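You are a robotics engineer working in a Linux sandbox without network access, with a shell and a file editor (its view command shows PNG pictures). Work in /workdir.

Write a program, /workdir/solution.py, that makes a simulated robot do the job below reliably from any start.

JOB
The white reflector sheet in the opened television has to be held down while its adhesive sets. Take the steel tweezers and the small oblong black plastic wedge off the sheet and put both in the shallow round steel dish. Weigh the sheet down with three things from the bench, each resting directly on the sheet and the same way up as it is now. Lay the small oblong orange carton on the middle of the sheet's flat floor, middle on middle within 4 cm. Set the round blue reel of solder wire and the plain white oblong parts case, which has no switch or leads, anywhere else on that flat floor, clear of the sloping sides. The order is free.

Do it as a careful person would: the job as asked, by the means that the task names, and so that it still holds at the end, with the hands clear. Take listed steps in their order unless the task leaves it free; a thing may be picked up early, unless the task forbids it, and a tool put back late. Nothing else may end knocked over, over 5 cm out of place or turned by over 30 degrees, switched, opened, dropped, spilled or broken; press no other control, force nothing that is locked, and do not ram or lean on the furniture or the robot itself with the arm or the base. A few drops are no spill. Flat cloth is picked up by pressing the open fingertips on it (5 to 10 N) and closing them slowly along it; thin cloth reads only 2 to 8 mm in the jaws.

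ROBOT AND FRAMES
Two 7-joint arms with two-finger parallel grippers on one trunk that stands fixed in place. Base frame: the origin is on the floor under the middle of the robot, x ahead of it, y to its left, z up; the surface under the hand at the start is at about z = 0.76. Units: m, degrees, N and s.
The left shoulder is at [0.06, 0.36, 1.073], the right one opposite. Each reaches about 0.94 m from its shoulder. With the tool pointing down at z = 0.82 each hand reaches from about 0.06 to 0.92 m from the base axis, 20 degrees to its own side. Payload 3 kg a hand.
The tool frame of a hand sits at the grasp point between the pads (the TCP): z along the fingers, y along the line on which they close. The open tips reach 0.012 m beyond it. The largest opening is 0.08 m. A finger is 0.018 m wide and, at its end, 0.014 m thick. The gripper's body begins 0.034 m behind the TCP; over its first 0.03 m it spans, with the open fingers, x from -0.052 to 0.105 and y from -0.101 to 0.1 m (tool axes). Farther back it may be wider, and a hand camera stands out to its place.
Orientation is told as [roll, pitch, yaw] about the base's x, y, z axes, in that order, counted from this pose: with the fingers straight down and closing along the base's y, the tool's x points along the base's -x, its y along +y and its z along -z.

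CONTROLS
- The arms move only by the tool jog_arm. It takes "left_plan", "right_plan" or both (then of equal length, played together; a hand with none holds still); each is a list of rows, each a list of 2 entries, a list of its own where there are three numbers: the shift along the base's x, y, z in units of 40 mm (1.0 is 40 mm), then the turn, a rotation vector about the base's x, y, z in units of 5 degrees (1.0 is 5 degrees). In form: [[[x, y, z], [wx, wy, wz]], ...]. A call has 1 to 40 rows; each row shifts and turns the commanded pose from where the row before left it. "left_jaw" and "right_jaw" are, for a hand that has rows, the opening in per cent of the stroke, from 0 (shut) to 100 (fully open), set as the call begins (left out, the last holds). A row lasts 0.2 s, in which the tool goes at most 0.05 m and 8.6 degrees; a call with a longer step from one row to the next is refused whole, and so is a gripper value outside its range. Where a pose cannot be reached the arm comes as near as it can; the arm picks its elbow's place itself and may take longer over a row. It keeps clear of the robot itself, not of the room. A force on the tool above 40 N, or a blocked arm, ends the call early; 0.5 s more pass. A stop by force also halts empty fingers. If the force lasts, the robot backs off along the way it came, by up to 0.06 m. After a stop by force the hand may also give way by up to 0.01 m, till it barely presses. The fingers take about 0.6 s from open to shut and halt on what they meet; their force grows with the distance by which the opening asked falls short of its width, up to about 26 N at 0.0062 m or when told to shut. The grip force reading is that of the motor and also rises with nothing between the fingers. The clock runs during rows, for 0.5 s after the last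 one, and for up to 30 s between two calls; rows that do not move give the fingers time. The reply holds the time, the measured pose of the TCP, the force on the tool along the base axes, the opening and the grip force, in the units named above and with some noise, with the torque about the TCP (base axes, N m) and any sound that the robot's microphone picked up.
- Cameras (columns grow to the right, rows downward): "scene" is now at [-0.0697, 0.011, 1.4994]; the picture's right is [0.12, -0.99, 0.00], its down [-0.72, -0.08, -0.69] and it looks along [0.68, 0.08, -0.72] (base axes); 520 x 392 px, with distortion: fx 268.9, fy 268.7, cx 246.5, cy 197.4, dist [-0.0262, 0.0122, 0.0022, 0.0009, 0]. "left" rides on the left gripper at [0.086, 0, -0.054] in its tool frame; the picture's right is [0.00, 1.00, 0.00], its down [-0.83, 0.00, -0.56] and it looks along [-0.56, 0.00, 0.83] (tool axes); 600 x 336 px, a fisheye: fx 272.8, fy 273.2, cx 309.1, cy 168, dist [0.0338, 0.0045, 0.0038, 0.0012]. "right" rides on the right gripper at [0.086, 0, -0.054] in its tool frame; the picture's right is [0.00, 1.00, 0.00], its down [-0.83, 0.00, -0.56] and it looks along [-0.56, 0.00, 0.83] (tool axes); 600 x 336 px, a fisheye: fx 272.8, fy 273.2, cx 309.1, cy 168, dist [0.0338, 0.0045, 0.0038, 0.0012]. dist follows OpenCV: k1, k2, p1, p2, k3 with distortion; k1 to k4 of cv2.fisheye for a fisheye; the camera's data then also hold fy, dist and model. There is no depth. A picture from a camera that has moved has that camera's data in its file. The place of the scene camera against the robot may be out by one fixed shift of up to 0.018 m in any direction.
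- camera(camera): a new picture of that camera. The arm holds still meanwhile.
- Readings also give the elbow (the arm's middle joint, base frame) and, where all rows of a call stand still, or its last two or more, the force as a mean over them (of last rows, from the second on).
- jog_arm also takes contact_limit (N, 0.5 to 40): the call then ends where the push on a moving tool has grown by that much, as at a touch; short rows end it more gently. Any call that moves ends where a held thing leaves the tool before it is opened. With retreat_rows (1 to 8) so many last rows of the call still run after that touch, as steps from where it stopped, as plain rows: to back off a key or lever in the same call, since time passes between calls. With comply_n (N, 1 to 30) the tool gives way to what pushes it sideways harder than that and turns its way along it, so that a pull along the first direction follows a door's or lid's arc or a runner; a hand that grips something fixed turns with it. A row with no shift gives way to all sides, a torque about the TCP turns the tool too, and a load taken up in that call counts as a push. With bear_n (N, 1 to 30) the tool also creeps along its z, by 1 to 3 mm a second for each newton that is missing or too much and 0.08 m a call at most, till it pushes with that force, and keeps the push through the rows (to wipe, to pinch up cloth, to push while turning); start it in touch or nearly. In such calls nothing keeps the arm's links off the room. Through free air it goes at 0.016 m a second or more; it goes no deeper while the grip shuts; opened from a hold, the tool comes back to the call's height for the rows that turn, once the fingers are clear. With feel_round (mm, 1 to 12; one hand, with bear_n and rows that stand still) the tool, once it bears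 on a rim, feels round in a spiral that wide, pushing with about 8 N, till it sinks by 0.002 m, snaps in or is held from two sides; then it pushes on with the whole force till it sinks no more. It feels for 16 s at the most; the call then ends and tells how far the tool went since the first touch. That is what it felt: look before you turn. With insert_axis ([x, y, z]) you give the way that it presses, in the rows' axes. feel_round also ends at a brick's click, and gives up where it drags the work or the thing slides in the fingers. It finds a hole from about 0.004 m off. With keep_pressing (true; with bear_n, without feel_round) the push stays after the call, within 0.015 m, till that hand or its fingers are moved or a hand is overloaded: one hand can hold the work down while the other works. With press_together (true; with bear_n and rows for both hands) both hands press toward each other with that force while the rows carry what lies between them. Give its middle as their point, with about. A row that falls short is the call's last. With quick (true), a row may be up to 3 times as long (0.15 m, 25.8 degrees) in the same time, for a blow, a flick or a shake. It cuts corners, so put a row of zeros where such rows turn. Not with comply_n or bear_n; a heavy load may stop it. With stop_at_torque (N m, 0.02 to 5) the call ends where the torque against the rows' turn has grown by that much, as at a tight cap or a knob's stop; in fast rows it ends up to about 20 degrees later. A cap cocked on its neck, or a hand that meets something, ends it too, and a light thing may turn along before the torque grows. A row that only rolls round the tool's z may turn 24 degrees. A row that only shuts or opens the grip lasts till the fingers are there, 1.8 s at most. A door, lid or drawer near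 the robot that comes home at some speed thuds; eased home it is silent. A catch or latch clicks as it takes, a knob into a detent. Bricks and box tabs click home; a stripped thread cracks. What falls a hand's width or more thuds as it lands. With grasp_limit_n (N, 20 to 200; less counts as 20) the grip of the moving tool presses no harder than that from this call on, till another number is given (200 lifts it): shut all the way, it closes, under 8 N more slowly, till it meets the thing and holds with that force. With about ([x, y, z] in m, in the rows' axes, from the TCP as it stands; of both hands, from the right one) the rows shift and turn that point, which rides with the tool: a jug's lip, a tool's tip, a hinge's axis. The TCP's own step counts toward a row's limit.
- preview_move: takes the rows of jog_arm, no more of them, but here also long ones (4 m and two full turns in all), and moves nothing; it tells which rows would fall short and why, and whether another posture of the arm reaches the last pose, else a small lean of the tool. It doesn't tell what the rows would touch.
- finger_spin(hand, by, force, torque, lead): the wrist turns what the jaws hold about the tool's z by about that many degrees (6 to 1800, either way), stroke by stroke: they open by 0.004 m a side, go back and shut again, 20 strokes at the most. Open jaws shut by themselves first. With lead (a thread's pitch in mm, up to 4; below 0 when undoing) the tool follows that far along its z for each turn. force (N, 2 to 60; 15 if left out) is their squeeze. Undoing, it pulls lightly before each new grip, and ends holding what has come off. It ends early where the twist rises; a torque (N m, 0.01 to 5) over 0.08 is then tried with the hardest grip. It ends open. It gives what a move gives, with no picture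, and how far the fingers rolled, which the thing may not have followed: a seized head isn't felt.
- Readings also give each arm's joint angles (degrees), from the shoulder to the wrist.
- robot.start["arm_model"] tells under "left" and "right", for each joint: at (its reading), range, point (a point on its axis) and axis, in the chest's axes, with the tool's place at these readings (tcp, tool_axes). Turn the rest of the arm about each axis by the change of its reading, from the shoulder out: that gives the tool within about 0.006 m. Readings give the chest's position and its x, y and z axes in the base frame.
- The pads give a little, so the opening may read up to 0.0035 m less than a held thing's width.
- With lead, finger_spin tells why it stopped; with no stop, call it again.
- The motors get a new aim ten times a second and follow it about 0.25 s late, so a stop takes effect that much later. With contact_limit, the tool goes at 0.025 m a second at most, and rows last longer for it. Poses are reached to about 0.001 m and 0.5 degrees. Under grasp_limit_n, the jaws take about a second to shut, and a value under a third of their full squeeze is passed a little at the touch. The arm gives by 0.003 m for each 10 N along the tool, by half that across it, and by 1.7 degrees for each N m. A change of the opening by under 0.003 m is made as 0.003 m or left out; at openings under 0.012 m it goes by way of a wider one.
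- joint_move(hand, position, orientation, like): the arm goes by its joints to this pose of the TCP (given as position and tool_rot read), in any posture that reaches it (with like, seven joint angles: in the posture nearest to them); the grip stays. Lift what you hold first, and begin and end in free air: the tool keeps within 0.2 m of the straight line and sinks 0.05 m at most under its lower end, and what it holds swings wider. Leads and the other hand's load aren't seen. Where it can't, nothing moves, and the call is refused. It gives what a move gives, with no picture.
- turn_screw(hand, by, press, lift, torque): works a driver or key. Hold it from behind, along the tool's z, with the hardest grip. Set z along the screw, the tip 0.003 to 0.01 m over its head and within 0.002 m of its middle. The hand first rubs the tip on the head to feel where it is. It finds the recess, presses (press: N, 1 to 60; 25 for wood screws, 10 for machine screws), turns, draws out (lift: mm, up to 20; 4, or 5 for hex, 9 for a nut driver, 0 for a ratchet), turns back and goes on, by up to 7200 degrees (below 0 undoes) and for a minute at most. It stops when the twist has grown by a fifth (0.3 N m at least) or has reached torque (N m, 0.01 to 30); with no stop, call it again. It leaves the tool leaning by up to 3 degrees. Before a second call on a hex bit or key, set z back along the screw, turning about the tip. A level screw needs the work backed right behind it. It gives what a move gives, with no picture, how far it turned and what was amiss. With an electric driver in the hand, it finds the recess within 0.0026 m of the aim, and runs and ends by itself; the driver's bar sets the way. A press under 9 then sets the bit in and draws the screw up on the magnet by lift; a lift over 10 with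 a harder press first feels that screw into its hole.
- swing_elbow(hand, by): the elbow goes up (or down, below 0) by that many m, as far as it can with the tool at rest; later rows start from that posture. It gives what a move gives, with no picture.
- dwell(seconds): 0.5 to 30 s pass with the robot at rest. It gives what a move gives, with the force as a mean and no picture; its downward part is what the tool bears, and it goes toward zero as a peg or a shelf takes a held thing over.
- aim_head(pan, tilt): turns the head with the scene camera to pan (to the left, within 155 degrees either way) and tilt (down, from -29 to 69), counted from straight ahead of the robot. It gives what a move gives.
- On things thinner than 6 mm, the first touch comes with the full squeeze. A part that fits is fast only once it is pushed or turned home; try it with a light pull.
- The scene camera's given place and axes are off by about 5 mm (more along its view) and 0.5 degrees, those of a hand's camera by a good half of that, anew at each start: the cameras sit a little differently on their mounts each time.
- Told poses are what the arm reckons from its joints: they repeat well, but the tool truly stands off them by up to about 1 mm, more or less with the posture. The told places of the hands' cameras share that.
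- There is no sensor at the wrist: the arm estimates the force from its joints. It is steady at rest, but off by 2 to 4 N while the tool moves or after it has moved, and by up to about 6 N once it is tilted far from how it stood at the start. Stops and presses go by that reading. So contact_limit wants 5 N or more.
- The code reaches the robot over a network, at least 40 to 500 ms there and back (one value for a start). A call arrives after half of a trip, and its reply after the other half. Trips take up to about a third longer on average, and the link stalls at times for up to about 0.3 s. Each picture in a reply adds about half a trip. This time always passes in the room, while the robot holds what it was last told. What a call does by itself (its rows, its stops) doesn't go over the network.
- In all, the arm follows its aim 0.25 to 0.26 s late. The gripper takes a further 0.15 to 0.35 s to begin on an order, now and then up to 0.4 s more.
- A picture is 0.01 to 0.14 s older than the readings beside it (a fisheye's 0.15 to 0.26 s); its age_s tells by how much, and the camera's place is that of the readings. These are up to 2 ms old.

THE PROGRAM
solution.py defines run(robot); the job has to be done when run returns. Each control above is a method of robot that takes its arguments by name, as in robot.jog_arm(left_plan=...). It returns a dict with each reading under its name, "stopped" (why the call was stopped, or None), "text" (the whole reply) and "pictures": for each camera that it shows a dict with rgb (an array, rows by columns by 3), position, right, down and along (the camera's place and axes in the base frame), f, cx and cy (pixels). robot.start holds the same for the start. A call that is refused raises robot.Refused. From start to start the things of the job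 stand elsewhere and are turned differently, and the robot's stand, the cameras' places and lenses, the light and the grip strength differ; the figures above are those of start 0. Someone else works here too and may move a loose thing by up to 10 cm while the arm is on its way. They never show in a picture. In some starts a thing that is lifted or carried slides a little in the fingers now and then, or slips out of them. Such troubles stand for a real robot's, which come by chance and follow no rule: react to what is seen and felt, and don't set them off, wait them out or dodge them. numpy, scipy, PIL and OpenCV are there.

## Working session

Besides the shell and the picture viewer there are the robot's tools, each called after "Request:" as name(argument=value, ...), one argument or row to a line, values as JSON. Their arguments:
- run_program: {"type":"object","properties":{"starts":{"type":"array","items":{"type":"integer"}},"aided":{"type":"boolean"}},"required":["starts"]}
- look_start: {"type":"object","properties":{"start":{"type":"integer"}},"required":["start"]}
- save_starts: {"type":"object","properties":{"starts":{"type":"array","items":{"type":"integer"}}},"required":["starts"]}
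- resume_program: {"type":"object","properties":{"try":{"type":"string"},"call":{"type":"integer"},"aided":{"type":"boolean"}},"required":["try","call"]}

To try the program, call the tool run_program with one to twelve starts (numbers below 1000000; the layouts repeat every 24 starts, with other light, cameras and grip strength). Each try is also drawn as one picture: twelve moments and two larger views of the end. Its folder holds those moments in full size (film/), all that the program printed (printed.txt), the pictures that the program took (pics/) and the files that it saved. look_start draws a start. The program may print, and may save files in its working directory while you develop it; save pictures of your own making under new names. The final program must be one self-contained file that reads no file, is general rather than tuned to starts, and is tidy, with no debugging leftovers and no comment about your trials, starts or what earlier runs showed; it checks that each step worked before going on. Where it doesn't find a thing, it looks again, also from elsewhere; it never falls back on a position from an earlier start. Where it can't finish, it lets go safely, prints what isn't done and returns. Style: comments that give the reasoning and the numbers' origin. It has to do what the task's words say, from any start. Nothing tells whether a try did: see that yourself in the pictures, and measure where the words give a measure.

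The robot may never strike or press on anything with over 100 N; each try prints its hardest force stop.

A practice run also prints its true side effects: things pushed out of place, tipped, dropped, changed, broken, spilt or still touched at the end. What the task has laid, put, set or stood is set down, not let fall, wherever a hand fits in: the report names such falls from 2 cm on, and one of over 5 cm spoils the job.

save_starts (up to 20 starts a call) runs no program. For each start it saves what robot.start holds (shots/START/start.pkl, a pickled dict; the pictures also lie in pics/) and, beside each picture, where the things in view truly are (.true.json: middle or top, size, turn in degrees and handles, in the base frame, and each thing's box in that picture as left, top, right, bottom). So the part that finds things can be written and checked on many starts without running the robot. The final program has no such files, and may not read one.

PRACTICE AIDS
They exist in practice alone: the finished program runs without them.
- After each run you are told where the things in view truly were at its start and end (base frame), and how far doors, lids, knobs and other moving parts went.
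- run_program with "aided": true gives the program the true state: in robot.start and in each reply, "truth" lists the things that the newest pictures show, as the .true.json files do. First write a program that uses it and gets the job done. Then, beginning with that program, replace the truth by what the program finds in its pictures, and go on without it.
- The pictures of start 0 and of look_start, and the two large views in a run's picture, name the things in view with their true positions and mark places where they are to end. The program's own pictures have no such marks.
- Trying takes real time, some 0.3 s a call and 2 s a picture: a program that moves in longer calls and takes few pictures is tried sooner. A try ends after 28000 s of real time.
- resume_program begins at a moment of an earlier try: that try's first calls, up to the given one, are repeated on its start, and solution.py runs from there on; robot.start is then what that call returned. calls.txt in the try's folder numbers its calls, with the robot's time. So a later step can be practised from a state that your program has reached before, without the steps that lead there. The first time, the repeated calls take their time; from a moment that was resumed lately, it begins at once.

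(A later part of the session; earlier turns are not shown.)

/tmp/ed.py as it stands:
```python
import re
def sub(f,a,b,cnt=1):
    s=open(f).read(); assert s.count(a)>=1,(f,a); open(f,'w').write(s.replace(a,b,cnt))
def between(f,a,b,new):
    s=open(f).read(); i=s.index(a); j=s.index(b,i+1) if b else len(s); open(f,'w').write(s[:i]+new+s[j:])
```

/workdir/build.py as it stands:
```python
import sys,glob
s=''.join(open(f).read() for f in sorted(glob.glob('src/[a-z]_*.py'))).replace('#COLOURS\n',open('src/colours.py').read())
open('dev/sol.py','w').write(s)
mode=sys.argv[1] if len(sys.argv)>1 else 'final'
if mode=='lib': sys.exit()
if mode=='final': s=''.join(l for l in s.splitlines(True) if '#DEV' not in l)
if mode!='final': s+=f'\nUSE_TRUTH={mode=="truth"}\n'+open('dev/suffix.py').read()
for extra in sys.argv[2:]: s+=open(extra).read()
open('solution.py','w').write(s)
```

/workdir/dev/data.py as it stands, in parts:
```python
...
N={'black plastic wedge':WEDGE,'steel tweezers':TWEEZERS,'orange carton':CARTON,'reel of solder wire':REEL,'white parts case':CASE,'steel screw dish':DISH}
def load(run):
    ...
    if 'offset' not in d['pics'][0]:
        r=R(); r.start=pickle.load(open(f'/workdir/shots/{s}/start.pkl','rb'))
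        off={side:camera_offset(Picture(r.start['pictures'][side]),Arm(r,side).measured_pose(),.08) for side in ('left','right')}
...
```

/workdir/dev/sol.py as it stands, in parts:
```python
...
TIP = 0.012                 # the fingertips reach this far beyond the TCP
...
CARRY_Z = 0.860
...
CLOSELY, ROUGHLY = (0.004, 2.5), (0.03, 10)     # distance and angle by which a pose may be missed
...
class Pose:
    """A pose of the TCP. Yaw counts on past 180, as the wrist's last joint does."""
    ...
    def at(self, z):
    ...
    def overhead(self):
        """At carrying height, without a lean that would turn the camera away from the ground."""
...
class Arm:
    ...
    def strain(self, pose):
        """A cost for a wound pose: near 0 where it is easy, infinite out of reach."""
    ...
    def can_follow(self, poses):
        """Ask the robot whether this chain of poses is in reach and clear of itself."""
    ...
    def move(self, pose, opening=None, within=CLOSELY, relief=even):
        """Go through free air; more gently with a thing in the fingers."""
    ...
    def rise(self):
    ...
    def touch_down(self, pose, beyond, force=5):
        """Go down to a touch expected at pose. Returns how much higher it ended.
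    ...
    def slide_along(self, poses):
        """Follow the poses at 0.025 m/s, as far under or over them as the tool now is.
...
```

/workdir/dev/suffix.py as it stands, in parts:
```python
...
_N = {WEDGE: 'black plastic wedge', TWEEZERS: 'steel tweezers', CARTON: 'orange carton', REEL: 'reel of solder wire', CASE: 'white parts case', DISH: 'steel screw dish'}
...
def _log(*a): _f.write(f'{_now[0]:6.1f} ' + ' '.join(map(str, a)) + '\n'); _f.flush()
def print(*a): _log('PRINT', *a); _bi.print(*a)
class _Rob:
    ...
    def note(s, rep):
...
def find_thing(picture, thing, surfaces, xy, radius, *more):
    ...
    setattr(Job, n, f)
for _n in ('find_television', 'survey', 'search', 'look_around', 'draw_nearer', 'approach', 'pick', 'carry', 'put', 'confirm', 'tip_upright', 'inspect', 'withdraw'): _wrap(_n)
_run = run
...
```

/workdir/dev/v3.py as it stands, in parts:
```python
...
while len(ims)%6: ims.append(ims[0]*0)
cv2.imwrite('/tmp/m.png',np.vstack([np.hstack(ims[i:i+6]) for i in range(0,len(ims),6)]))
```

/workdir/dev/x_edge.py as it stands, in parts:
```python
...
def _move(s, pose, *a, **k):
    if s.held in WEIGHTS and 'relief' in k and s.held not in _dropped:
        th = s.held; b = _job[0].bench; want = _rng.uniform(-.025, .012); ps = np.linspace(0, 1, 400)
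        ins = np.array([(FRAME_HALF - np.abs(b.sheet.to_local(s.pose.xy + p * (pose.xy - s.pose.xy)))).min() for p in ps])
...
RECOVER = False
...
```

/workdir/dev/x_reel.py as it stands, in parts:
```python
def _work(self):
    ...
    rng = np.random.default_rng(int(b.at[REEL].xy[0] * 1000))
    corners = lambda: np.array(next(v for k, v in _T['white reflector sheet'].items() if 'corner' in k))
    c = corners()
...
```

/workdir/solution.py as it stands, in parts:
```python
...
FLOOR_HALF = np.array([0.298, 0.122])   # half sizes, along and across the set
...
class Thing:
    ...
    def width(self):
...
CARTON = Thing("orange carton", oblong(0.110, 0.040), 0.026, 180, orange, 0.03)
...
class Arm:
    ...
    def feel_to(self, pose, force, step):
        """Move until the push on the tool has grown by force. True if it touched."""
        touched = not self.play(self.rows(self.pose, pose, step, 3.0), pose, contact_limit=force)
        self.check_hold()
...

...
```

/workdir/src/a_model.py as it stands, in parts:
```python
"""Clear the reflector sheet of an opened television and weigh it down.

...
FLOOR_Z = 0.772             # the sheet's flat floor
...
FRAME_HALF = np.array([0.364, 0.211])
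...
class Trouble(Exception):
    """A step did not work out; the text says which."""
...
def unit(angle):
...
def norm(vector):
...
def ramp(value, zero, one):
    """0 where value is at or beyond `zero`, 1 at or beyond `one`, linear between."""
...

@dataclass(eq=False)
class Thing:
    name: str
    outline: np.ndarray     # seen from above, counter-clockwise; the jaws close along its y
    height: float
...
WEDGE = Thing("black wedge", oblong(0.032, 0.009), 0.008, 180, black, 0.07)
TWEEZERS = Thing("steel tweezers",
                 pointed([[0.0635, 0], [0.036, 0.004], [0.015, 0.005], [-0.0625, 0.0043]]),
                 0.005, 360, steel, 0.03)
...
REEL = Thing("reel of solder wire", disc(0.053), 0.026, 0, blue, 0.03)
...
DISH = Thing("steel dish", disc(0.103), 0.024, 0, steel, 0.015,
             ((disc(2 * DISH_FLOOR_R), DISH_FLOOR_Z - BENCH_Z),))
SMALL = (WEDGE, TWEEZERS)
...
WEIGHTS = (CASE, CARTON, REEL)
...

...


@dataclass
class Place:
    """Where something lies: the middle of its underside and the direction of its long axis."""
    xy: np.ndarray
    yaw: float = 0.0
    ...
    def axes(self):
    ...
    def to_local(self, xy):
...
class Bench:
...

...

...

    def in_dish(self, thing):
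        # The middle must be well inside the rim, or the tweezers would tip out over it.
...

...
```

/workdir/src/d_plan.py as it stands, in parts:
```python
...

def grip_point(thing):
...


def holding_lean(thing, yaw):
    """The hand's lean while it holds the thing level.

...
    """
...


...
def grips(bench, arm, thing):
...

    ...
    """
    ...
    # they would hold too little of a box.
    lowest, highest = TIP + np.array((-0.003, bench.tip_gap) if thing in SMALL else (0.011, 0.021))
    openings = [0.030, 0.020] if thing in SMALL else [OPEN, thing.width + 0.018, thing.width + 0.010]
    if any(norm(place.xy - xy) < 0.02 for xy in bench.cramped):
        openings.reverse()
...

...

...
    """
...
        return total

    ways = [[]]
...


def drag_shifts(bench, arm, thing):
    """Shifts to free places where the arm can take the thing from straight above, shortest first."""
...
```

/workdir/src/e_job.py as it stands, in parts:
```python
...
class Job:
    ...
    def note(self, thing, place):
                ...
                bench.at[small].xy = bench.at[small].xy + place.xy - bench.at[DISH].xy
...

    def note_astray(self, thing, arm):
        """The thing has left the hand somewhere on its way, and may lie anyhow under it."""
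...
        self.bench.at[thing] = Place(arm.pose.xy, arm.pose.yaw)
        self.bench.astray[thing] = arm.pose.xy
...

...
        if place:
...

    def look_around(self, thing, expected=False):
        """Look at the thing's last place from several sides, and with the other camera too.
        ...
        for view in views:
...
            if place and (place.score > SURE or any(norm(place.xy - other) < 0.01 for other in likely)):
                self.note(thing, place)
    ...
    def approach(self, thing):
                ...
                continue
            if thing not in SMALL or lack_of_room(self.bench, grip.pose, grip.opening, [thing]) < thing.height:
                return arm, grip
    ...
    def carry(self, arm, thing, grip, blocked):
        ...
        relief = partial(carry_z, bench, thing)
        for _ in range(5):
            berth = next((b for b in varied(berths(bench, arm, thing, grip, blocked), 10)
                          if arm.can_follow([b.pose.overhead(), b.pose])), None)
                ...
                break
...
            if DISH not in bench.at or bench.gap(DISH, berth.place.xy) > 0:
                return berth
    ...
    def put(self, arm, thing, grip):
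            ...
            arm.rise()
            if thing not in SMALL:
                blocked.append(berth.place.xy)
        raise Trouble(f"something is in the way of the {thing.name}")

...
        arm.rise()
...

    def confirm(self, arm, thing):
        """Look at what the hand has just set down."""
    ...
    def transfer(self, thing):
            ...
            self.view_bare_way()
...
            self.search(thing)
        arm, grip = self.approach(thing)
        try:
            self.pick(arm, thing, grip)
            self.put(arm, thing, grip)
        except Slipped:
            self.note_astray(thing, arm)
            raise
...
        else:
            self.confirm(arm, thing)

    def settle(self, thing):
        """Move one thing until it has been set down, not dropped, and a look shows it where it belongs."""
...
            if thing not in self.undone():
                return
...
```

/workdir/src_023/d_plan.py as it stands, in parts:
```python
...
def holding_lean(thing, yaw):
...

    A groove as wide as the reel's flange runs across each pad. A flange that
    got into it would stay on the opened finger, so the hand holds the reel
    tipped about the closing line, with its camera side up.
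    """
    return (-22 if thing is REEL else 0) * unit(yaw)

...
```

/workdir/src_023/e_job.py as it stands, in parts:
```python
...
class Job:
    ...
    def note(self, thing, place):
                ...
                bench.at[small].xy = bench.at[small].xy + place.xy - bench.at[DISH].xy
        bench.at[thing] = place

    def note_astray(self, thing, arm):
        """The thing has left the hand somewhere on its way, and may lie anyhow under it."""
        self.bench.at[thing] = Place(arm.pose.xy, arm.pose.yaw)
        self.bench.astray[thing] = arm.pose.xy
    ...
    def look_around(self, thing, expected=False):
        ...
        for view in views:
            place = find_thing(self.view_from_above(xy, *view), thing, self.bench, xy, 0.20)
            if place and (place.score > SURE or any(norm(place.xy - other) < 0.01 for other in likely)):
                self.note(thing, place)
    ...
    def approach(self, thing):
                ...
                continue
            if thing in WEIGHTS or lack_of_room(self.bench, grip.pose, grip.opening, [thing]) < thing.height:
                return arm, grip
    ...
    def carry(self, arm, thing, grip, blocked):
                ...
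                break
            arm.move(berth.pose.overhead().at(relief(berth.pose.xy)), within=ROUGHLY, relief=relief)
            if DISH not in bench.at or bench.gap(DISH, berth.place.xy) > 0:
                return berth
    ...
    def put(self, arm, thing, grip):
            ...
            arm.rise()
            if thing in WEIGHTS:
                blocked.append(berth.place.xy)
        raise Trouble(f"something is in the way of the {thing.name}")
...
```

```bash
cd /workdir && grep -c TOPPLED src/*.py && cat > /tmp/e2.py <<'E'
import sys; sys.path.insert(0,'dev')
from ed import *
A,B,C,D,J=['src/'+n+'.py' for n in ('a_model','b_vision','c_arm','d_plan','e_job')]
sub(A,'''

@dataclass
class Place:''','''

def top_side(toppled):
    """The way that a toppled weight's top faces, in its own axes."""
    return unit(0 if toppled is TOPPLED[REEL] else 90)


@dataclass
class Place:''')
sub(A,'''    def in_dish(self, thing):''','''    def oriented(self, toppled, place):
        """Tell a toppled weight's top from its underside: it has tipped away from the edge that it fell on."""
        def ground_ahead(turned):
            line = turned.to_base(np.outer(np.arange(0.02, 0.09, 0.01), top_side(toppled)))
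            return self.top(line, [toppled], 0.02).mean()

        return min(place, replace(place, yaw=place.yaw + 180), key=ground_ahead)

    def in_dish(self, thing):''')
between(D,'def grip_point','def holding_lean','''def grip_point(thing):
    """Along the thing from its middle: where the tweezers balance, and the toppled reel's top flange."""
    return {TWEEZERS: -0.004, TOPPLED[REEL]: 0.0115}.get(thing, 0.0)


''')
sub(D,'''    A groove as wide as the reel's flange runs across each pad. A flange that
    got into it would stay on the opened finger, so the hand holds the reel
    tipped about the closing line, with its camera side up.
    """
    return (-22 if thing is REEL else 0) * unit(yaw)''','''    Two grooves as wide as the reel's flange cross on each pad. A flange that
    got into one would stay on the opened finger, so the hand holds the reel
    tipped about the closing line, with its camera side up. On its side, the
    reel would touch the gripper's body at more than 15 degrees.
    """
    return {REEL: -22, TOPPLED[REEL]: -15}.get(thing, 0) * unit(yaw)''')
sub(D,'''def drag_shifts(''','''def detour(bench, arm, thing, end):
    """The pose, in a list, by which a held weight goes round the dish to end; none if it need not.

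    If it slips, it lands upright on level ground. On the dish it would topple, and upset what lies there.
    """
    def cost(corners):
        chain = [arm.pose, *corners, end]
        total = sum(0.05 + 0.03 * arm.strain(corner) for corner in corners)
        for a, b in zip(chain, chain[1:]):
            xy = np.linspace(a.xy, b.xy, 40)
            # The share of the way on which something stands under the thing, or within 0.02 of it.
            uneven = np.mean([bench.top(xy, [thing], thing.length / 2 + more) > bench.ground(xy) + 0.004
                              for more in (-0.01, 0.005, 0.02)])
            total += norm(b.xy - a.xy) * (1 + 8 * uneven)
        return total

    ways = [[]]
    if thing not in SMALL and DISH in bench.at:
        for distance, angle in product((0.10, 0.125, 0.15), range(0, 360, 15)):
            xy = bench.at[DISH].xy + distance * unit(angle)
            # The television's near side stands at the bench's edge: stay 0.07 within that.
            if abs(bench.sheet.to_local(xy)[1]) < FRAME_HALF[1] - 0.07:
                legs = norm(xy - [arm.pose.xy, end.xy])
                yaw = np.interp(legs[0], (0, legs.sum()), (arm.pose.yaw, end.yaw))
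                ways.append([Pose(xy, carry_z(bench, thing, xy), yaw, holding_lean(thing, yaw))])
    return min(ways, key=cost)


def drag_shifts(''')
sub(J,'''        bench.at[thing] = place

    def note_astray(self, thing, arm):
        """The thing has left the hand somewhere on its way, and may lie anyhow under it."""
        self.bench.at[thing]''','''        bench.at[thing] = bench.oriented(thing, place) if thing in TOPPLED.values() else place

    def note_astray(self, thing, arm):
        """The thing has left the hand somewhere on its way, and may lie anyhow under it."""
        for weight, toppled in TOPPLED.items():
            if thing is toppled:
                del self.bench.at[toppled]
                thing = weight
        self.bench.at[thing]''')
sub(J,'''    def look_around(self, thing, expected=False):''','''    def check_not_toppled(self, picture, weight):
        """Raise Trouble, and note the place, if the picture shows the weight on its side."""
        last = self.bench.at.pop(weight)    # or its own last place would count as taken
        # Upright, a box fits one long edge of that shape and scores up to 0.5.
        place = find_thing(picture, TOPPLED[weight], self.bench, last.xy, 0.15, 0.55)
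        if place:
            self.note(TOPPLED[weight], place)
            raise Trouble(f"the {weight.name} lies on its side")
        self.bench.at[weight] = last

    def look_around(self, thing, expected=False):''')
sub(J,'''            place = find_thing(self.view_from_above(xy, *view), thing, self.bench, xy, 0.20)
''','''            picture = self.view_from_above(xy, *view)
            if thing in WEIGHTS and thing in self.bench.astray and not expected:
                self.check_not_toppled(picture, thing)
            place = find_thing(picture, thing, self.bench, xy, 0.20)
''')
sub(J,"if thing in WEIGHTS or lack_of_room","if thing not in SMALL or lack_of_room")
sub(J,'''            if thing in WEIGHTS:
                blocked''','''            if thing not in SMALL:
                blocked''')
sub(J,'''            arm.move(berth.pose.overhead().at(relief(berth.pose.xy)), within=ROUGHLY, relief=relief)
''','''            end = berth.pose.overhead().at(relief(berth.pose.xy))
            corners = detour(bench, arm, thing, end)
            if corners and arm.can_follow([*corners, end, berth.pose]):
                arm.move(*corners, within=ROUGHLY, relief=relief)
            arm.move(end, within=ROUGHLY, relief=relief)
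''')
sub(J,'''    def confirm(self, arm, thing):''','''    def tip_upright(self, arm, toppled):
        """Push a weight that has just been set down on its side over onto its underside."""
        place, top = self.bench.at[toppled], top_side(toppled)
        # Pushed at 0.7 of its height it tips rather than slides. The shut fingers begin 0.01 before
        # its face, and follow it 0.04 on and 0.008 up: to 45 degrees, where 33 are enough.
        start = Pose(place.to_base(0.038 * top), place.z + 0.7 * toppled.height + TIP, arm.pose.yaw)
        arm.move(start.at(CARRY_Z), 0.0)
        arm.touch_down(start, 0.0)
        arm.slide_along([start, Pose(place.to_base(-0.015 * top), start.z + 0.008, start.yaw)])
        arm.rise()
        self.note_astray(toppled, arm)
        print(f"Note: the {toppled.name} was tipped back, against the way it seems to have fallen.")

    def confirm(self, arm, thing):''')
between(J,'''        arm, grip = self.approach(thing)
        try:''','''    def settle''','''        if TOPPLED.get(thing) in self.bench.at:
            thing = TOPPLED[thing]
        elif thing in self.bench.astray:
            self.search(thing)
        arm, grip = self.approach(thing)
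        try:
            self.pick(arm, thing, grip)
            self.put(arm, thing, grip)
        except Slipped:
            self.note_astray(thing, arm)
            raise
        if thing in TOPPLED.values():
            self.tip_upright(arm, thing)
        else:
            self.confirm(arm, thing)

''')
sub(J,'''        for _ in range(5):
            if thing not in self.undone():''','''        for _ in range(6):
            if thing not in self.undone():''')
sub('dev/suffix.py',"def _log(*a)","_N.update({v: _N[k] for k, v in TOPPLED.items()})\ndef _log(*a)")
sub('dev/suffix.py',"'confirm', 'inspect'","'confirm', 'tip_upright', 'inspect'")
E
python3 /tmp/e2.py && python3 build.py lib
cat > dev/t_route.py <<'E'
from data import *
import json,time
class R: pass
ims=[]
for s in range(24):
    r=R(); r.start=pickle.load(open(f'shots/{s}/start.pkl','rb')); T={}
    for f in glob.glob(f'shots/{s}/pics/*.true.json')+glob.glob(f'shots/{s+24}/pics/*.true.json'):
        d=json.load(open(f)); T.update({t['name']:t for t in (d['things'] if isinstance(d,dict) else d)})
    if not all(n in T for n in N): print(s,'missing',[n for n in N if n not in T]); continue
    tv=T.get('opened television') or T['white reflector sheet']; b=Bench(Place(np.array(tv['centre'][:2]),90.)); arms=[Arm(r,'left'),Arm(r,'right')]
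    b.at={t:Place(np.array(T[n]['centre'][:2]),T[n]['yaw']) for n,t in N.items()}
    b.at[WEDGE]=Place(b.at[DISH].xy+[.011,0],90,.766); b.at[TWEEZERS]=Place(b.at[DISH].xy+[-.005,-.024],-90,.781,14*unit(-90))
    o=np.array([b.sheet.xy[0]-.25,b.sheet.xy[1]-.72]); G=grid(o,o+[.6,.95],.004); im=cv2.cvtColor(np.clip((b.top(G,[])-.74)*3000,0,255).astype('u1'),cv2.COLOR_GRAY2BGR); msg=''
    for th,col in zip(WEIGHTS,((0,255,0),(0,140,255),(255,120,0))):
        tr=transfers(b,arms,th)
        if not tr: b.at[th]=replace(b.floor,z=FLOOR_Z); continue
        arm,g,be=tr[0]; arm.pose=g.pose.overhead(); end=be.pose.overhead(); t0=time.time(); c=detour(b,arm,th,end); dt=time.time()-t0
        cv2.polylines(im,[np.array([((p.xy-o)/.004)[::-1] for p in [arm.pose,*c,end]]).astype('i4')],False,col,1,cv2.LINE_AA); b.at[th]=be.place
        if c: msg+=f' {th.name[0]}{arm.side[0]} {arm.strain(c[0]):.1f}'
    im=np.ascontiguousarray(im); cv2.putText(im,f'{s}{msg}',(3,145),0,.45,(0,255,255),1); ims.append(im[:150,:237])
while len(ims)%6: ims.append(ims[0]*0)
cv2.imwrite('/tmp/m.png',np.vstack([np.hstack(ims[i:i+6]) for i in range(0,len(ims),6)])); print(dt)
E
python3 dev/t_route.py
```

```text
src/a_model.py:1
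src/b_vision.py:1
src/c_arm.py:0
src/colours.py:0
src/d_plan.py:0
src/e_job.py:0
0.08303952217102051
```

View /tmp/m.png

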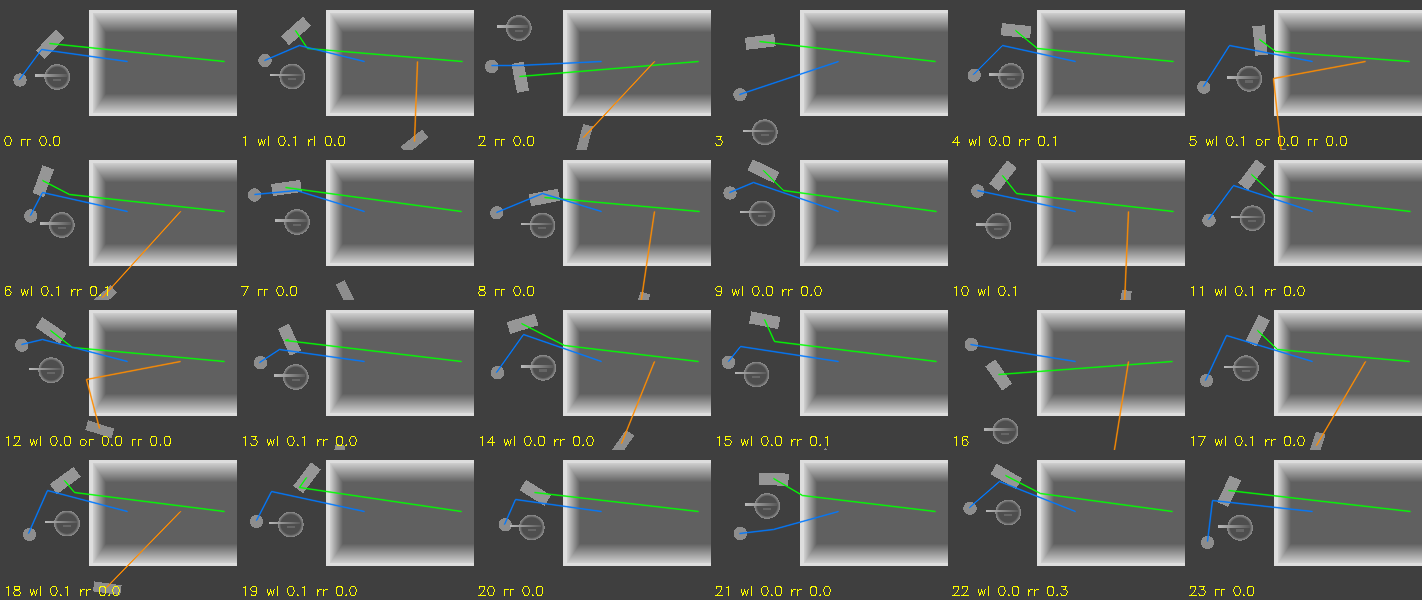

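```bash
cd /workdir && python3 - <<'E'
import sys; sys.path.insert(0,'dev')
from ed import *
D='src/d_plan.py'
between(D,'''            # The share of the way on which something stands''','''        return total''','''            room = np.min([bench.gap(other, xy) for other in bench.at if other is not thing], axis=0)
            # A stretch counts up to nine times where the thing overhangs another, or comes within 0.02 of it.
            total += norm(b.xy - a.xy) * (1 + 8 * ramp(room - thing.width / 2, 0.02, -0.01).mean())
''')
sub(D,'''    lowest, highest = TIP + np.array((-0.003, bench.tip_gap) if thing in SMALL else (0.011, 0.021))
''','''    lowest, highest = TIP + np.array((-0.003, bench.tip_gap) if thing in SMALL else (0.011, 0.021))
    lowest = max(lowest, thing.height / 2 + 0.002)      # a toppled weight has to stay under the gripper's body
''')
E
python3 build.py lib && python3 dev/t_route.py
```

```text
0.015738487243652344
```

View /tmp/m.png

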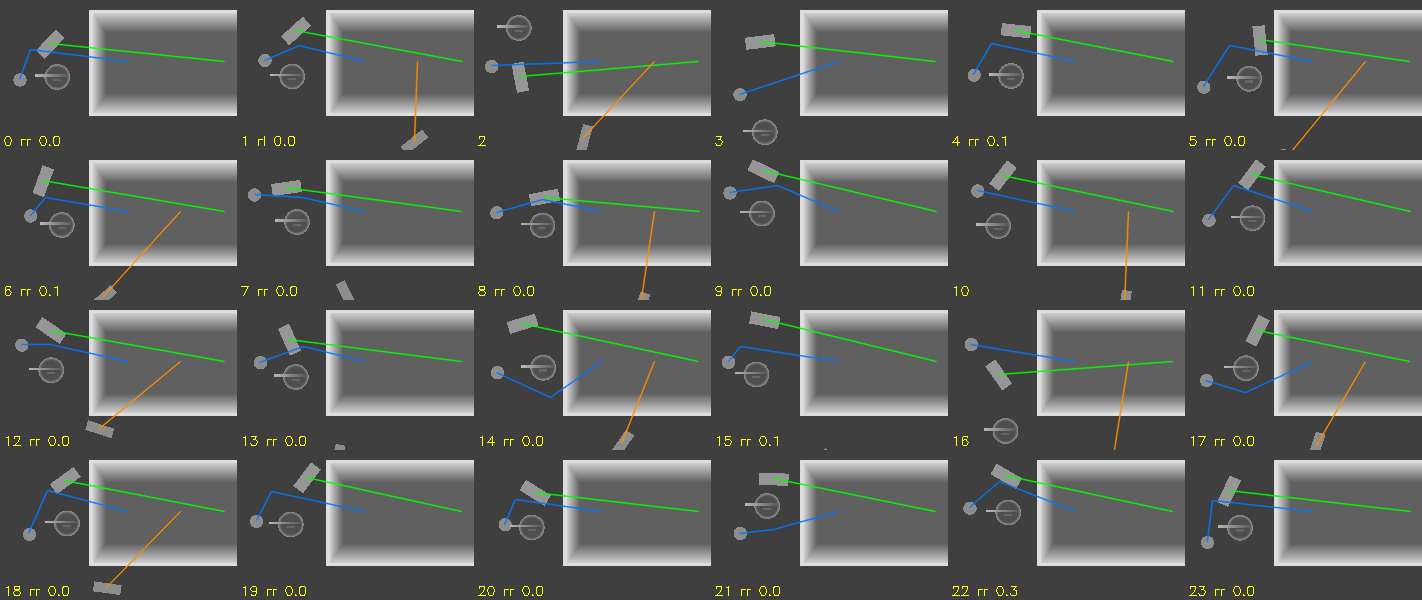

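```bash
cd /workdir && python3 - <<'E'
import sys; sys.path.insert(0,'dev')
from ed import *
D='src/d_plan.py'
sub(D,'''            # The television's near side stands at the bench's edge: stay 0.07 within that.
            if abs(bench.sheet.to_local(xy)[1]) < FRAME_HALF[1] - 0.07:''','''            # The television's near side stands at the bench's edge: stay within its floor's width.
            if abs(bench.sheet.to_local(xy)[1]) < FLOOR_HALF[1]:''')
s=open('dev/x_edge.py').read(); s=s[:s.index('RECOVER')].replace('s.held in WEIGHTS','s.held in (CARTON, REEL)').replace('(-.025, .012)','(-.016, -.005)')
open('dev/x_edge2.py','w').write(s)
E
python3 build.py log dev/x_edge2.py && python3 -c "import ast;ast.parse(open('solution.py').read())"
```

```text
(no output)
```

Request:
run_program(
  starts=[54,58,60,65],
  aided=true,
)

```text
start 54: the program ran to its end; ended at 598 s after 361 calls; force stops 0; side effects: none; picture: runs/027_start54/film.png
truly, at the start (base frame, m): steel tweezers middle [0.389, 0.192, 0.773], turned -4.0 degrees; steel screw dish middle [0.448, -0.177, 0.774], turned 38.0 degrees; black plastic wedge middle [0.398, 0.08, 0.777], turned -90.0 degrees; orange carton middle [0.74, -0.01, 0.775], turned 131.0 degrees; backlight pan of the television top [0.395, 0.3, 0.773], turned -90.0 degrees; white parts case middle [0.273, -0.252, 0.777], turned 160.0 degrees; reel of solder wire middle [0.412, -0.301, 0.773], turned -83.0 degrees; heart pattern blanket middle [0.585, 0.193, 0.761], its own corners [[0.21, 0.683, 0.761], [0.21, -0.265, 0.761], [0.96, -0.265, 0.761], [0.96, 0.532, 0.761]], 100% lying open; black lead of the LED tester middle [0.591, 0.279, 0.764]; red lead of the LED tester middle [0.581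, 0.294, 0.764]; sprung leg of the steel tweezers middle [0.388, 0.192, 0.776], turned to 3.4 degrees (shut 0.0, open 4.0); white reflector sheet middle [0.401, 0.299, 0.782], its own corners [[0.201, 0.648, 0.809], [0.201, -0.048, 0.809], [0.602, -0.048, 0.808], [0.602, 0.648, 0.808]], 100% lying open; opened television middle [0.4, 0.298, 0.788], turned -90.0 degrees; red probe of the LED tester middle [0.55, -0.173, 0.766], turned -98.0 degrees; black probe of the LED tester middle [0.58, -0.173, 0.766], turned -98.0 degrees; black stand foot of the television middle [0.664, 0.429, 0.768], turned -164.0 degrees
truly, at the end (base frame, m): steel tweezers middle [0.441, -0.201, 0.781], turned -91.0 degrees; steel screw dish middle [0.448, -0.178, 0.774], turned 37.0 degrees; black plastic wedge middle [0.458, -0.178, 0.77], turned -91.0 degrees; orange carton middle [0.356, 0.101, 0.792], turned 90.0 degrees; backlight pan of the television top [0.395, 0.3, 0.773], turned -90.0 degrees; white parts case middle [0.392, 0.479, 0.786], turned 90.0 degrees; reel of solder wire middle [0.392, 0.208, 0.785], turned -59.0 degrees; red lead of the multimeter middle [0.389, 0.689, 0.758]; black lead of the multimeter middle [0.349, 0.688, 0.746]; white diffuser plate middle [0.585, -0.595, 0.761], turned 0.0 degrees; LED strip tester middle [0.682, 0.633, 0.78], turned -92.0 degrees; range dial of the multimeter middle [0.691, 0.83, 0.809], turned to -0.0 degrees (shut -180.0, open 180.0); black stand foot of the television middle [0.664, 0.429, 0.768], turned -164.0 degrees; white reflector sheet middle [0.401, 0.298, 0.782], its own corners [[0.201, 0.647, 0.809], [0.201, -0.049, 0.809], [0.601, -0.049, 0.808], [0.602, 0.647, 0.808]], 100% lying open; opened television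 middle [0.4, 0.298, 0.788], turned -90.0 degrees
truly, parts that move: sprung leg of the steel tweezers turns from 0 (shut) to 4 (open) degrees: 3.4 at the start, 3.4 to 3.6 on the way, 3.4 at the end; red rocker switch of the LED tester turns from -12 (shut) to 12 (open) degrees: -12 at the start, -12 to -12 on the way, -12 at the end; range dial of the multimeter turns from -180 (shut) to 180 (open) degrees: -0 at the start, -0 to -0 on the way, -0 at the end; top drawer of the chest slides from 0 (shut) to 380 (open) mm: 0 at the start, 0 to 0 on the way, 0 at the end; second drawer of the chest slides from 0 (shut) to 380 (open) mm: 0 at the start, 0 to 0 on the way, 0 at the end
Note: the orange carton slipped out of the fingers.
Note: the orange carton lies on its side.
Note: the toppled orange carton was tipped back, against the way it seems to have fallen.
Note: the orange carton lies on its side.
Note: the toppled orange carton was tipped back, against the way it seems to have fallen.
Note: the orange carton lies on its side.
Note: the reel of solder wire slipped out of the fingers.
Note: the reel of solder wire lies on its side.
Note: the toppled reel of solder wire was tipped back, against the way it seems to have fallen.
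Note: the toppled orange carton was tipped back, against the way it seems to have fallen.
Note: the orange carton lies on its side.
Note: the toppled orange carton was tipped back, against the way it seems to have fallen.
Note: the orange carton lies on its side.
Note: the toppled orange carton was tipped back, against the way it seems to have fallen.
Note: the orange carton lies on its side.
Not done, or not seen in its place: orange carton.

start 58: the program ran to its end; ended at 572 s after 370 calls; force stops 3, the hardest at 40 N; side effects: solder reel tipped; picture: runs/027_start58/film.png
truly, at the start (base frame, m): steel tweezers middle [0.389, 0.242, 0.773], turned -4.0 degrees; steel screw dish middle [0.452, -0.173, 0.774], turned -97.0 degrees; black plastic wedge middle [0.398, 0.131, 0.777], turned -81.0 degrees; orange carton middle [0.764, 0.333, 0.775], turned -9.0 degrees; backlight pan of the television top [0.395, 0.35, 0.773], turned -90.0 degrees; white parts case middle [0.251, -0.154, 0.777], turned 142.0 degrees; reel of solder wire middle [0.312, -0.255, 0.773], turned 85.0 degrees; white reflector sheet middle [0.401, 0.349, 0.782], its own corners [[0.201, 0.698, 0.809], [0.201, 0.002, 0.809], [0.602, 0.002, 0.808], [0.602, 0.698, 0.808]], 100% lying open; opened television middle [0.4, 0.348, 0.788], turned -90.0 degrees; sprung leg of the steel tweezers middle [0.388, 0.242, 0.776], turned to 3.4 degrees (shut 0.0, open 4.0); black probe of the LED tester middle [0.58, -0.122, 0.766], turned -98.0 degrees; red probe of the LED tester middle [0.55, -0.122, 0.766], turned -98.0 degrees; heart pattern blanket middle [0.585, 0.243, 0.761], its own corners [[0.21, 0.733, 0.761], [0.21, -0.215, 0.761], [0.96, -0.215, 0.761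], [0.96, 0.582, 0.761]], 100% lying open; red lead of the LED tester middle [0.581, 0.344, 0.764]; black lead of the LED tester middle [0.591, 0.329, 0.764]; black stand foot of the television middle [0.664, 0.479, 0.768], turned -164.0 degrees
truly, at the end (base frame, m): steel tweezers middle [0.445, -0.197, 0.781], turned -90.0 degrees; steel screw dish middle [0.452, -0.173, 0.774], turned -97.0 degrees; black plastic wedge middle [0.464, -0.173, 0.77], turned -91.0 degrees; orange carton middle [0.651, 0.359, 0.775], turned -89.0 degrees; backlight pan of the television top [0.402, 0.35, 0.773], turned -90.0 degrees; white parts case middle [0.454, 0.555, 0.788], turned 88.0 degrees; reel of solder wire middle [0.464, 0.103, 0.788], turned 57.0 degrees; red lead of the multimeter middle [0.389, 0.739, 0.758]; red probe of the multimeter middle [0.372, 0.754, 0.764], turned 0.0 degrees; white diffuser plate middle [0.585, -0.545, 0.761], turned 0.0 degrees; black lead of the multimeter middle [0.349, 0.738, 0.746]; white reflector sheet middle [0.41, 0.35, 0.783], its own corners [[0.209, 0.698, 0.807], [0.211, 0.002, 0.808], [0.611, 0.003, 0.81], [0.609, 0.699, 0.813]], 100% lying open; LED strip tester middle [0.682, 0.683, 0.78], turned -92.0 degrees; opened television middle [0.407, 0.348, 0.788], turned -90.0 degrees; black stand foot of the television middle [0.668, 0.48, 0.768], turned -164.0 degrees; red lead of the LED tester middle [0.583, 0.344, 0.764]
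truly, parts that move: sprung leg of the steel tweezers turns from 0 (shut) to 4 (open) degrees: 3.4 at the start, 3.4 to 3.4 on the way, 3.4 at the end; red rocker switch of the LED tester turns from -12 (shut) to 12 (open) degrees: -12 at the start, -12 to -12 on the way, -12 at the end; top drawer of the chest slides from 0 (shut) to 380 (open) mm: 0 at the start, 0 to 0 on the way, 0 at the end
Note: the orange carton slipped out of the fingers.
Note: the fingers met something on their way down to the orange carton.
Note: the fingers did not shut on the orange carton.
Note: the fingers met something on their way down to the orange carton.
Note: the fingers met something on their way down to the orange carton.
Note: the fingers met something on their way down to the orange carton.
Note: the reel of solder wire slipped out of the fingers.
Note: the reel of solder wire lies on its side.
Note: the toppled reel of solder wire was tipped back, against the way it seems to have fallen.
Note: the fingers met something on their way down to the orange carton.
Note: the fingers met something on their way down to the orange carton.
Note: the fingers met something on their way down to the orange carton.
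Note: the fingers met something on their way down to the orange carton.
Note: the fingers met something on their way down to the orange carton.
Note: the fingers met something on their way down to the orange carton.
Not done, or not seen in its place: white parts case, orange carton, reel of solder wire.

start 60: the program ran to its end; ended at 607 s after 363 calls; force stops 9, the hardest at 44 N; side effects: stand foot was pushed out of place; picture: runs/027_start60/film.png
truly, at the start (base frame, m): steel tweezers middle [0.389, 0.192, 0.773], turned -4.0 degrees; steel screw dish middle [0.429, -0.219, 0.774], turned -44.0 degrees; black plastic wedge middle [0.398, 0.08, 0.777], turned -91.0 degrees; orange carton middle [0.665, -0.025, 0.775], turned -108.0 degrees; backlight pan of the television top [0.395, 0.3, 0.773], turned -90.0 degrees; white parts case middle [0.27, -0.22, 0.777], turned -124.0 degrees; reel of solder wire middle [0.329, -0.337, 0.773], turned -93.0 degrees; black lead of the LED tester middle [0.591, 0.279, 0.764]; heart pattern blanket middle [0.585, 0.193, 0.761], its own corners [[0.21, 0.683, 0.761], [0.21, -0.265, 0.761], [0.96, -0.265, 0.761], [0.96, 0.532, 0.761]], 100% lying open; red lead of the LED tester middle [0.581, 0.294, 0.764]; white reflector sheet middle [0.401, 0.299, 0.782], its own corners [[0.201, 0.648, 0.809], [0.201, -0.048, 0.809], [0.602, -0.048, 0.808], [0.602, 0.648, 0.808]], 100% lying open; opened television middle [0.4, 0.298, 0.788], turned -90.0 degrees; black probe of the LED tester middle [0.58, -0.173, 0.766], turned -98.0 degrees; sprung leg of the steel tweezers middle [0.388, 0.192, 0.776], turned to 3.4 degrees (shut 0.0, open 4.0); red probe of the LED tester middle [0.55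, -0.173, 0.766], turned -98.0 degrees; black stand foot of the television middle [0.664, 0.429, 0.768], turned -164.0 degrees
truly, at the end (base frame, m): steel tweezers middle [0.423, -0.24, 0.781], turned -90.0 degrees; steel screw dish middle [0.432, -0.217, 0.774], turned -45.0 degrees; black plastic wedge middle [0.442, -0.217, 0.77], turned -91.0 degrees; orange carton middle [0.697, 0.033, 0.775], turned -80.0 degrees; backlight pan of the television top [0.423, 0.285, 0.773], turned -83.0 degrees; white parts case middle [0.391, 0.484, 0.786], turned -85.0 degrees; reel of solder wire middle [0.399, 0.085, 0.785], turned -103.0 degrees; red lead of the multimeter middle [0.389, 0.689, 0.758]; red probe of the multimeter middle [0.373, 0.704, 0.764], turned 0.0 degrees; black lead of the multimeter middle [0.349, 0.688, 0.746]; white diffuser plate middle [0.585, -0.595, 0.761], turned 0.0 degrees; LED strip tester middle [0.681, 0.629, 0.78], turned -94.0 degrees; range dial of the multimeter middle [0.691, 0.83, 0.809], turned to -0.0 degrees (shut -180.0, open 180.0); white reflector sheet middle [0.428, 0.284, 0.785], its own corners [[0.192, 0.609, 0.806], [0.27, -0.083, 0.815], [0.665, -0.038, 0.808], [0.588, 0.653, 0.808]], 100% lying open; opened television middle [0.429, 0.284, 0.788], turned -83.0 degrees
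truly, parts that move: sprung leg of the steel tweezers turns from 0 (shut) to 4 (open) degrees: 3.4 at the start, 3.3 to 3.4 on the way, 3.4 at the end; red rocker switch of the LED tester turns from -12 (shut) to 12 (open) degrees: -12 at the start, -12 to -12 on the way, -12 at the end; range dial of the multimeter turns from -180 (shut) to 180 (open) degrees: -0 at the start, -0 to -0 on the way, -0 at the end; top drawer of the chest slides from 0 (shut) to 380 (open) mm: 0 at the start, 0 to 0 on the way, 0 at the end
Note: the orange carton slipped out of the fingers.
Note: the orange carton lies on its side.
Note: the fingers met something on their way down to the toppled orange carton.
Note: the fingers met something on their way down to the toppled orange carton.
Note: the fingers met something on their way down to the toppled orange carton.
Note: the fingers met something on their way down to the toppled orange carton.
Note: the reel of solder wire slipped out of the fingers.
Note: the reel of solder wire lies on its side.
Note: the toppled reel of solder wire was tipped back, against the way it seems to have fallen.
Note: the fingers met something on their way down to the toppled orange carton.
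Note: the fingers met something on their way down to the toppled orange carton.
Note: the left arm was stopped: stopped in row 2 (left hand): the force on the tool passed its limit at 40 N (the readings are from after the stop); the commanded pose is now the measured one.
Note: the left arm was stopped: stopped in row 2 (left hand): the force on the tool passed its limit at 44 N (the readings are from after the stop); the commanded pose is now the measured one.
Note: the left arm was stopped: stopped in row 2 (left hand): the force on the tool passed its limit at 44 N (the readings are from after the stop); the commanded pose is now the measured one.
Note: the left arm was stopped: stopped in row 2 (left hand): the force on the tool passed its limit at 40 N (the readings are from after the stop); the commanded pose is now the measured one.
Not done, or not seen in its place: orange carton.

start 65: the program ran to its end; ended at 404 s after 252 calls; force stops 0; side effects: none; picture: runs/027_start65/film.png
truly, at the start (base frame, m): steel tweezers middle [0.439, 0.142, 0.773], turned -4.0 degrees; steel screw dish middle [0.471, -0.23, 0.774], turned -153.0 degrees; black plastic wedge middle [0.448, 0.03, 0.777], turned -91.0 degrees; orange carton middle [0.782, 0.052, 0.775], turned -18.0 degrees; backlight pan of the television top [0.445, 0.25, 0.773], turned -90.0 degrees; white parts case middle [0.321, -0.184, 0.777], turned -27.0 degrees; reel of solder wire middle [0.52, -0.388, 0.773], turned 82.0 degrees; black probe of the LED tester middle [0.63, -0.222, 0.766], turned -98.0 degrees; red probe of the LED tester middle [0.6, -0.222, 0.766], turned -98.0 degrees; sprung leg of the steel tweezers middle [0.438, 0.142, 0.776], turned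 to 3.4 degrees (shut 0.0, open 4.0); heart pattern blanket middle [0.635, 0.143, 0.761], its own corners [[0.26, 0.633, 0.761], [0.26, -0.315, 0.761], [1.01, -0.315, 0.761], [1.01, 0.482, 0.761]], 100% lying open; white reflector sheet middle [0.451, 0.249, 0.782], its own corners [[0.251, 0.598, 0.809], [0.251, -0.098, 0.809], [0.652, -0.098, 0.808], [0.652, 0.598, 0.808]], 100% lying open; opened television middle [0.45, 0.249, 0.788], turned -90.0 degrees; black lead of the LED tester middle [0.641, 0.229, 0.764]; red lead of the LED tester middle [0.631, 0.244, 0.764]
truly, at the end (base frame, m): steel tweezers middle [0.48, -0.255, 0.781], turned -90.0 degrees; steel screw dish middle [0.471, -0.23, 0.774], turned -153.0 degrees; black plastic wedge middle [0.46, -0.232, 0.77], turned -89.0 degrees; orange carton middle [0.44, 0.247, 0.785], turned -90.0 degrees; backlight pan of the television top [0.445, 0.25, 0.773], turned -90.0 degrees; white parts case middle [0.444, 0.423, 0.786], turned -90.0 degrees; reel of solder wire middle [0.443, 0.029, 0.785], turned 84.0 degrees; red probe of the multimeter middle [0.422, 0.654, 0.764], turned 0.0 degrees; red lead of the multimeter middle [0.439, 0.639, 0.758]; black lead of the multimeter middle [0.399, 0.638, 0.746]; white diffuser plate middle [0.635, -0.645, 0.761], turned 0.0 degrees; LED strip tester middle [0.732, 0.583, 0.78], turned -92.0 degrees; range dial of the multimeter middle [0.741, 0.78, 0.809], turned to -0.0 degrees (shut -180.0, open 180.0)
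truly, parts that move: sprung leg of the steel tweezers turns from 0 (shut) to 4 (open) degrees: 3.4 at the start, 3.4 to 3.4 on the way, 3.4 at the end; range dial of the multimeter turns from -180 (shut) to 180 (open) degrees: -0 at the start, -0 to -0 on the way, -0 at the end; red rocker switch of the LED tester turns from -12 (shut) to 12 (open) degrees: -12 at the start, -12 to -12 on the way, -12 at the end; top drawer of the chest slides from 0 (shut) to 380 (open) mm: 0 at the start, 0 to 0 on the way, 0 at the end; second drawer of the chest slides from 0 (shut) to 380 (open) mm: 0 at the start, 0 to 0 on the way, 0 at the end
Note: the orange carton slipped out of the fingers.
Note: the reel of solder wire slipped out of the fingers.
Note: the reel of solder wire lies on its side.
Note: the toppled reel of solder wire was tipped back, against the way it seems to have fallen.
Done: tweezers and wedge are in the dish; carton, reel and case rest on the sheet.
```

```bash
cd /workdir && cp solution_v1.py solution.py; f() { sed -E "s/ (left|right)_jaw//; s/'//g; s/stopped in row/row/; s/\(the readings.*//; s/contact_limit/cl/; s/of solder wire//; s/ +/ /g" | cut -c1-${1:-215}; }; echo == 60; n=$(grep -n "lies on its side" runs/027_start60/log.txt | head -1 | cut -d: -f1); sed -n "$n,+22p" runs/027_start60/log.txt | grep -v "jog .* 2 {} " | f; echo; grep -n "passed its limit" runs/027_start60/log.txt | f 170 | head -5; echo == 58; grep -n "passed its limit" runs/027_start58/log.txt | f 170
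```

```text
== 60
 217.5 PRINT Note: the orange carton lies on its side.
 217.5 APPROACH toppled orange carton
 222.7 jog left 17 {} [0.4278, 0.6187, 1.0795] [-0.2, 0.3, 20.0] F [2.2, -3.7, -1.8] w 0.0799 q [-21, -17, -13, 136, -4, 62, -12] 
 227.7 jog right 19 {right_jaw: 100.0} [0.644, 0.0311, 0.86] [-0.2, 0.1, 80.0] F [0.6, -2.2, 0.2] w 0.0799 q [25, 42, 11, 90, -10, 50, -40] 
 228.8 EDGE 0.099
 228.8 FIND toppled orange carton pic 19 r 0.13 [0.6447 0.033 ] 259 s=0.87 err=[-0.3 3. ] true ([0.645, 0.03, 0.782], -101.0, 90) 0.3s
 230.7 jog right 2 {right_jaw: 100.0} [0.643, 0.033, 0.8309] [-0.2, 0.2, 79.5] F [0.5, 0.1, 0.1] w 0.0799 q [25, 45, 11, 89, -10, 47, -40] 
 231.9 FIND toppled orange carton pic 20 r 0.13 [0.645 0.034] 260 s=0.87 err=[0. 4.] true ([0.645, 0.03, 0.782], -101.0, 90) 0.4s
 233.8 jog right 2 {right_jaw: 100.0} [0.644, 0.0346, 0.832] [-0.2, 0.1, 79.5] F [0.8, -0.1, -0.2] w 0.0799 q [25, 45, 11, 89, -10, 47, -40] 
 233.8 -> right Grip(pose=Pose(xy=array([0.64500367, 0.03402145]), z=np.float64(0.794), yaw=79.81454545454545, lean=array([0., 0.])), opening=0.08, turn=180, height=np.float64(0.033), cost=np.float64(8.6414138224198
 233.8 PICK right toppled orange carton 
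 235.6 jog right 8 {cl: 10} [0.6452, 0.035, 0.8249] [0.1, 0.1, 79.5] F [1.4, -1.5, 0.5] w 0.0799 q [25, 46, 11, 88, -10, 47, -40] row 5 (right hand): the force on the tool changed by as much as was asked; the comman
 235.6 PRINT Note: the fingers met something on their way down to the toppled orange carton.
 236.8 APPROACH toppled orange carton
 238.6 jog right 2 {right_jaw: 100.0} [0.6445, 0.0328, 0.8591] [-0.2, 0.1, 80.0] F [1.0, -0.7, -1.5] w 0.0799 q [25, 42, 11, 89, -10, 50, -40] 
 239.8 EDGE 0.092
 239.8 FIND toppled orange carton pic 21 r 0.13 [0.6444 0.0326] 80 s=0.86 err=[0.4 2.6] true ([0.644, 0.03, 0.782], -101.0, 90) 0.4s
 242.2 jog right 2 {right_jaw: 45.0} [0.6428, 0.0318, 0.8308] [-0.6, 0.1, 79.9] F [0.4, -0.3, 1.3] w 0.0362 q [25, 44, 11, 90, -11, 46, -40] 

197: 246.9 jog right 8 {cl: 10} [0.6444, 0.0321, 0.8263] [-0.5, 0.1, 80.5] F [-0.4, -0.8, 1.2] w 0.0362 q [25, 45, 11, 89, -11, 46, -40] row 4 (right hand): the force on 
211: 258.7 jog right 8 {cl: 10} [0.6454, 0.0343, 0.8259] [0.2, -0.1, 79.6] F [-1.0, -3.3, 4.1] w 0.0362 q [25, 46, 11, 88, -11, 47, -40] row 5 (right hand): the force on 
225: 270.7 jog right 8 {cl: 10} [0.6462, 0.0342, 0.8183] [-0.1, 0.0, 83.9] F [1.0, -0.9, -0.9] w 0.036 q [24, 47, 12, 88, -12, 46, -43] row 5 (right hand): the force on t
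396: 496.1 jog left 10 {cl: 10} [0.6713, 0.0521, 0.8246] [0.1, 0.1, -85.5] F [0.9, -0.9, 2.6] w 0.0442 q [-15, 59, 53, 91, -54, 58, -30] row 5 (left hand): the force on t
410: 507.7 jog left 10 {cl: 10} [0.6718, 0.0449, 0.8197] [-0.2, 0.1, -83.5] F [1.9, -3.1, 1.4] w 0.0367 q [-13, 59, 51, 90, -53, 58, -29] row 6 (left hand): the force on 
== 58
180: 206.6 jog left 8 {cl: 10} [0.6522, 0.3524, 0.8257] [-0.2, 0.2, -89.6] F [-1.8, -0.7, 3.7] w 0.0799 q [22, 31, -22, 117, 19, 35, -102] row 4 (left hand): the force on
223: 249.4 jog left 8 {cl: 10} [0.6512, 0.3562, 0.8078] [0.0, 0.0, -89.0] F [0.4, 0.5, 3.0] w 0.0498 q [20, 33, -19, 117, 19, 33, -102] row 8 (left hand): the force on th
436: 486.0 jog left 8 {cl: 10} [0.6524, 0.3547, 0.8256] [-0.1, 0.0, -90.2] F [-0.8, 0.9, 3.6] w 0.0502 q [1, 29, -1, 118, 1, 33, -90] row 4 (left hand): the force on the 
```

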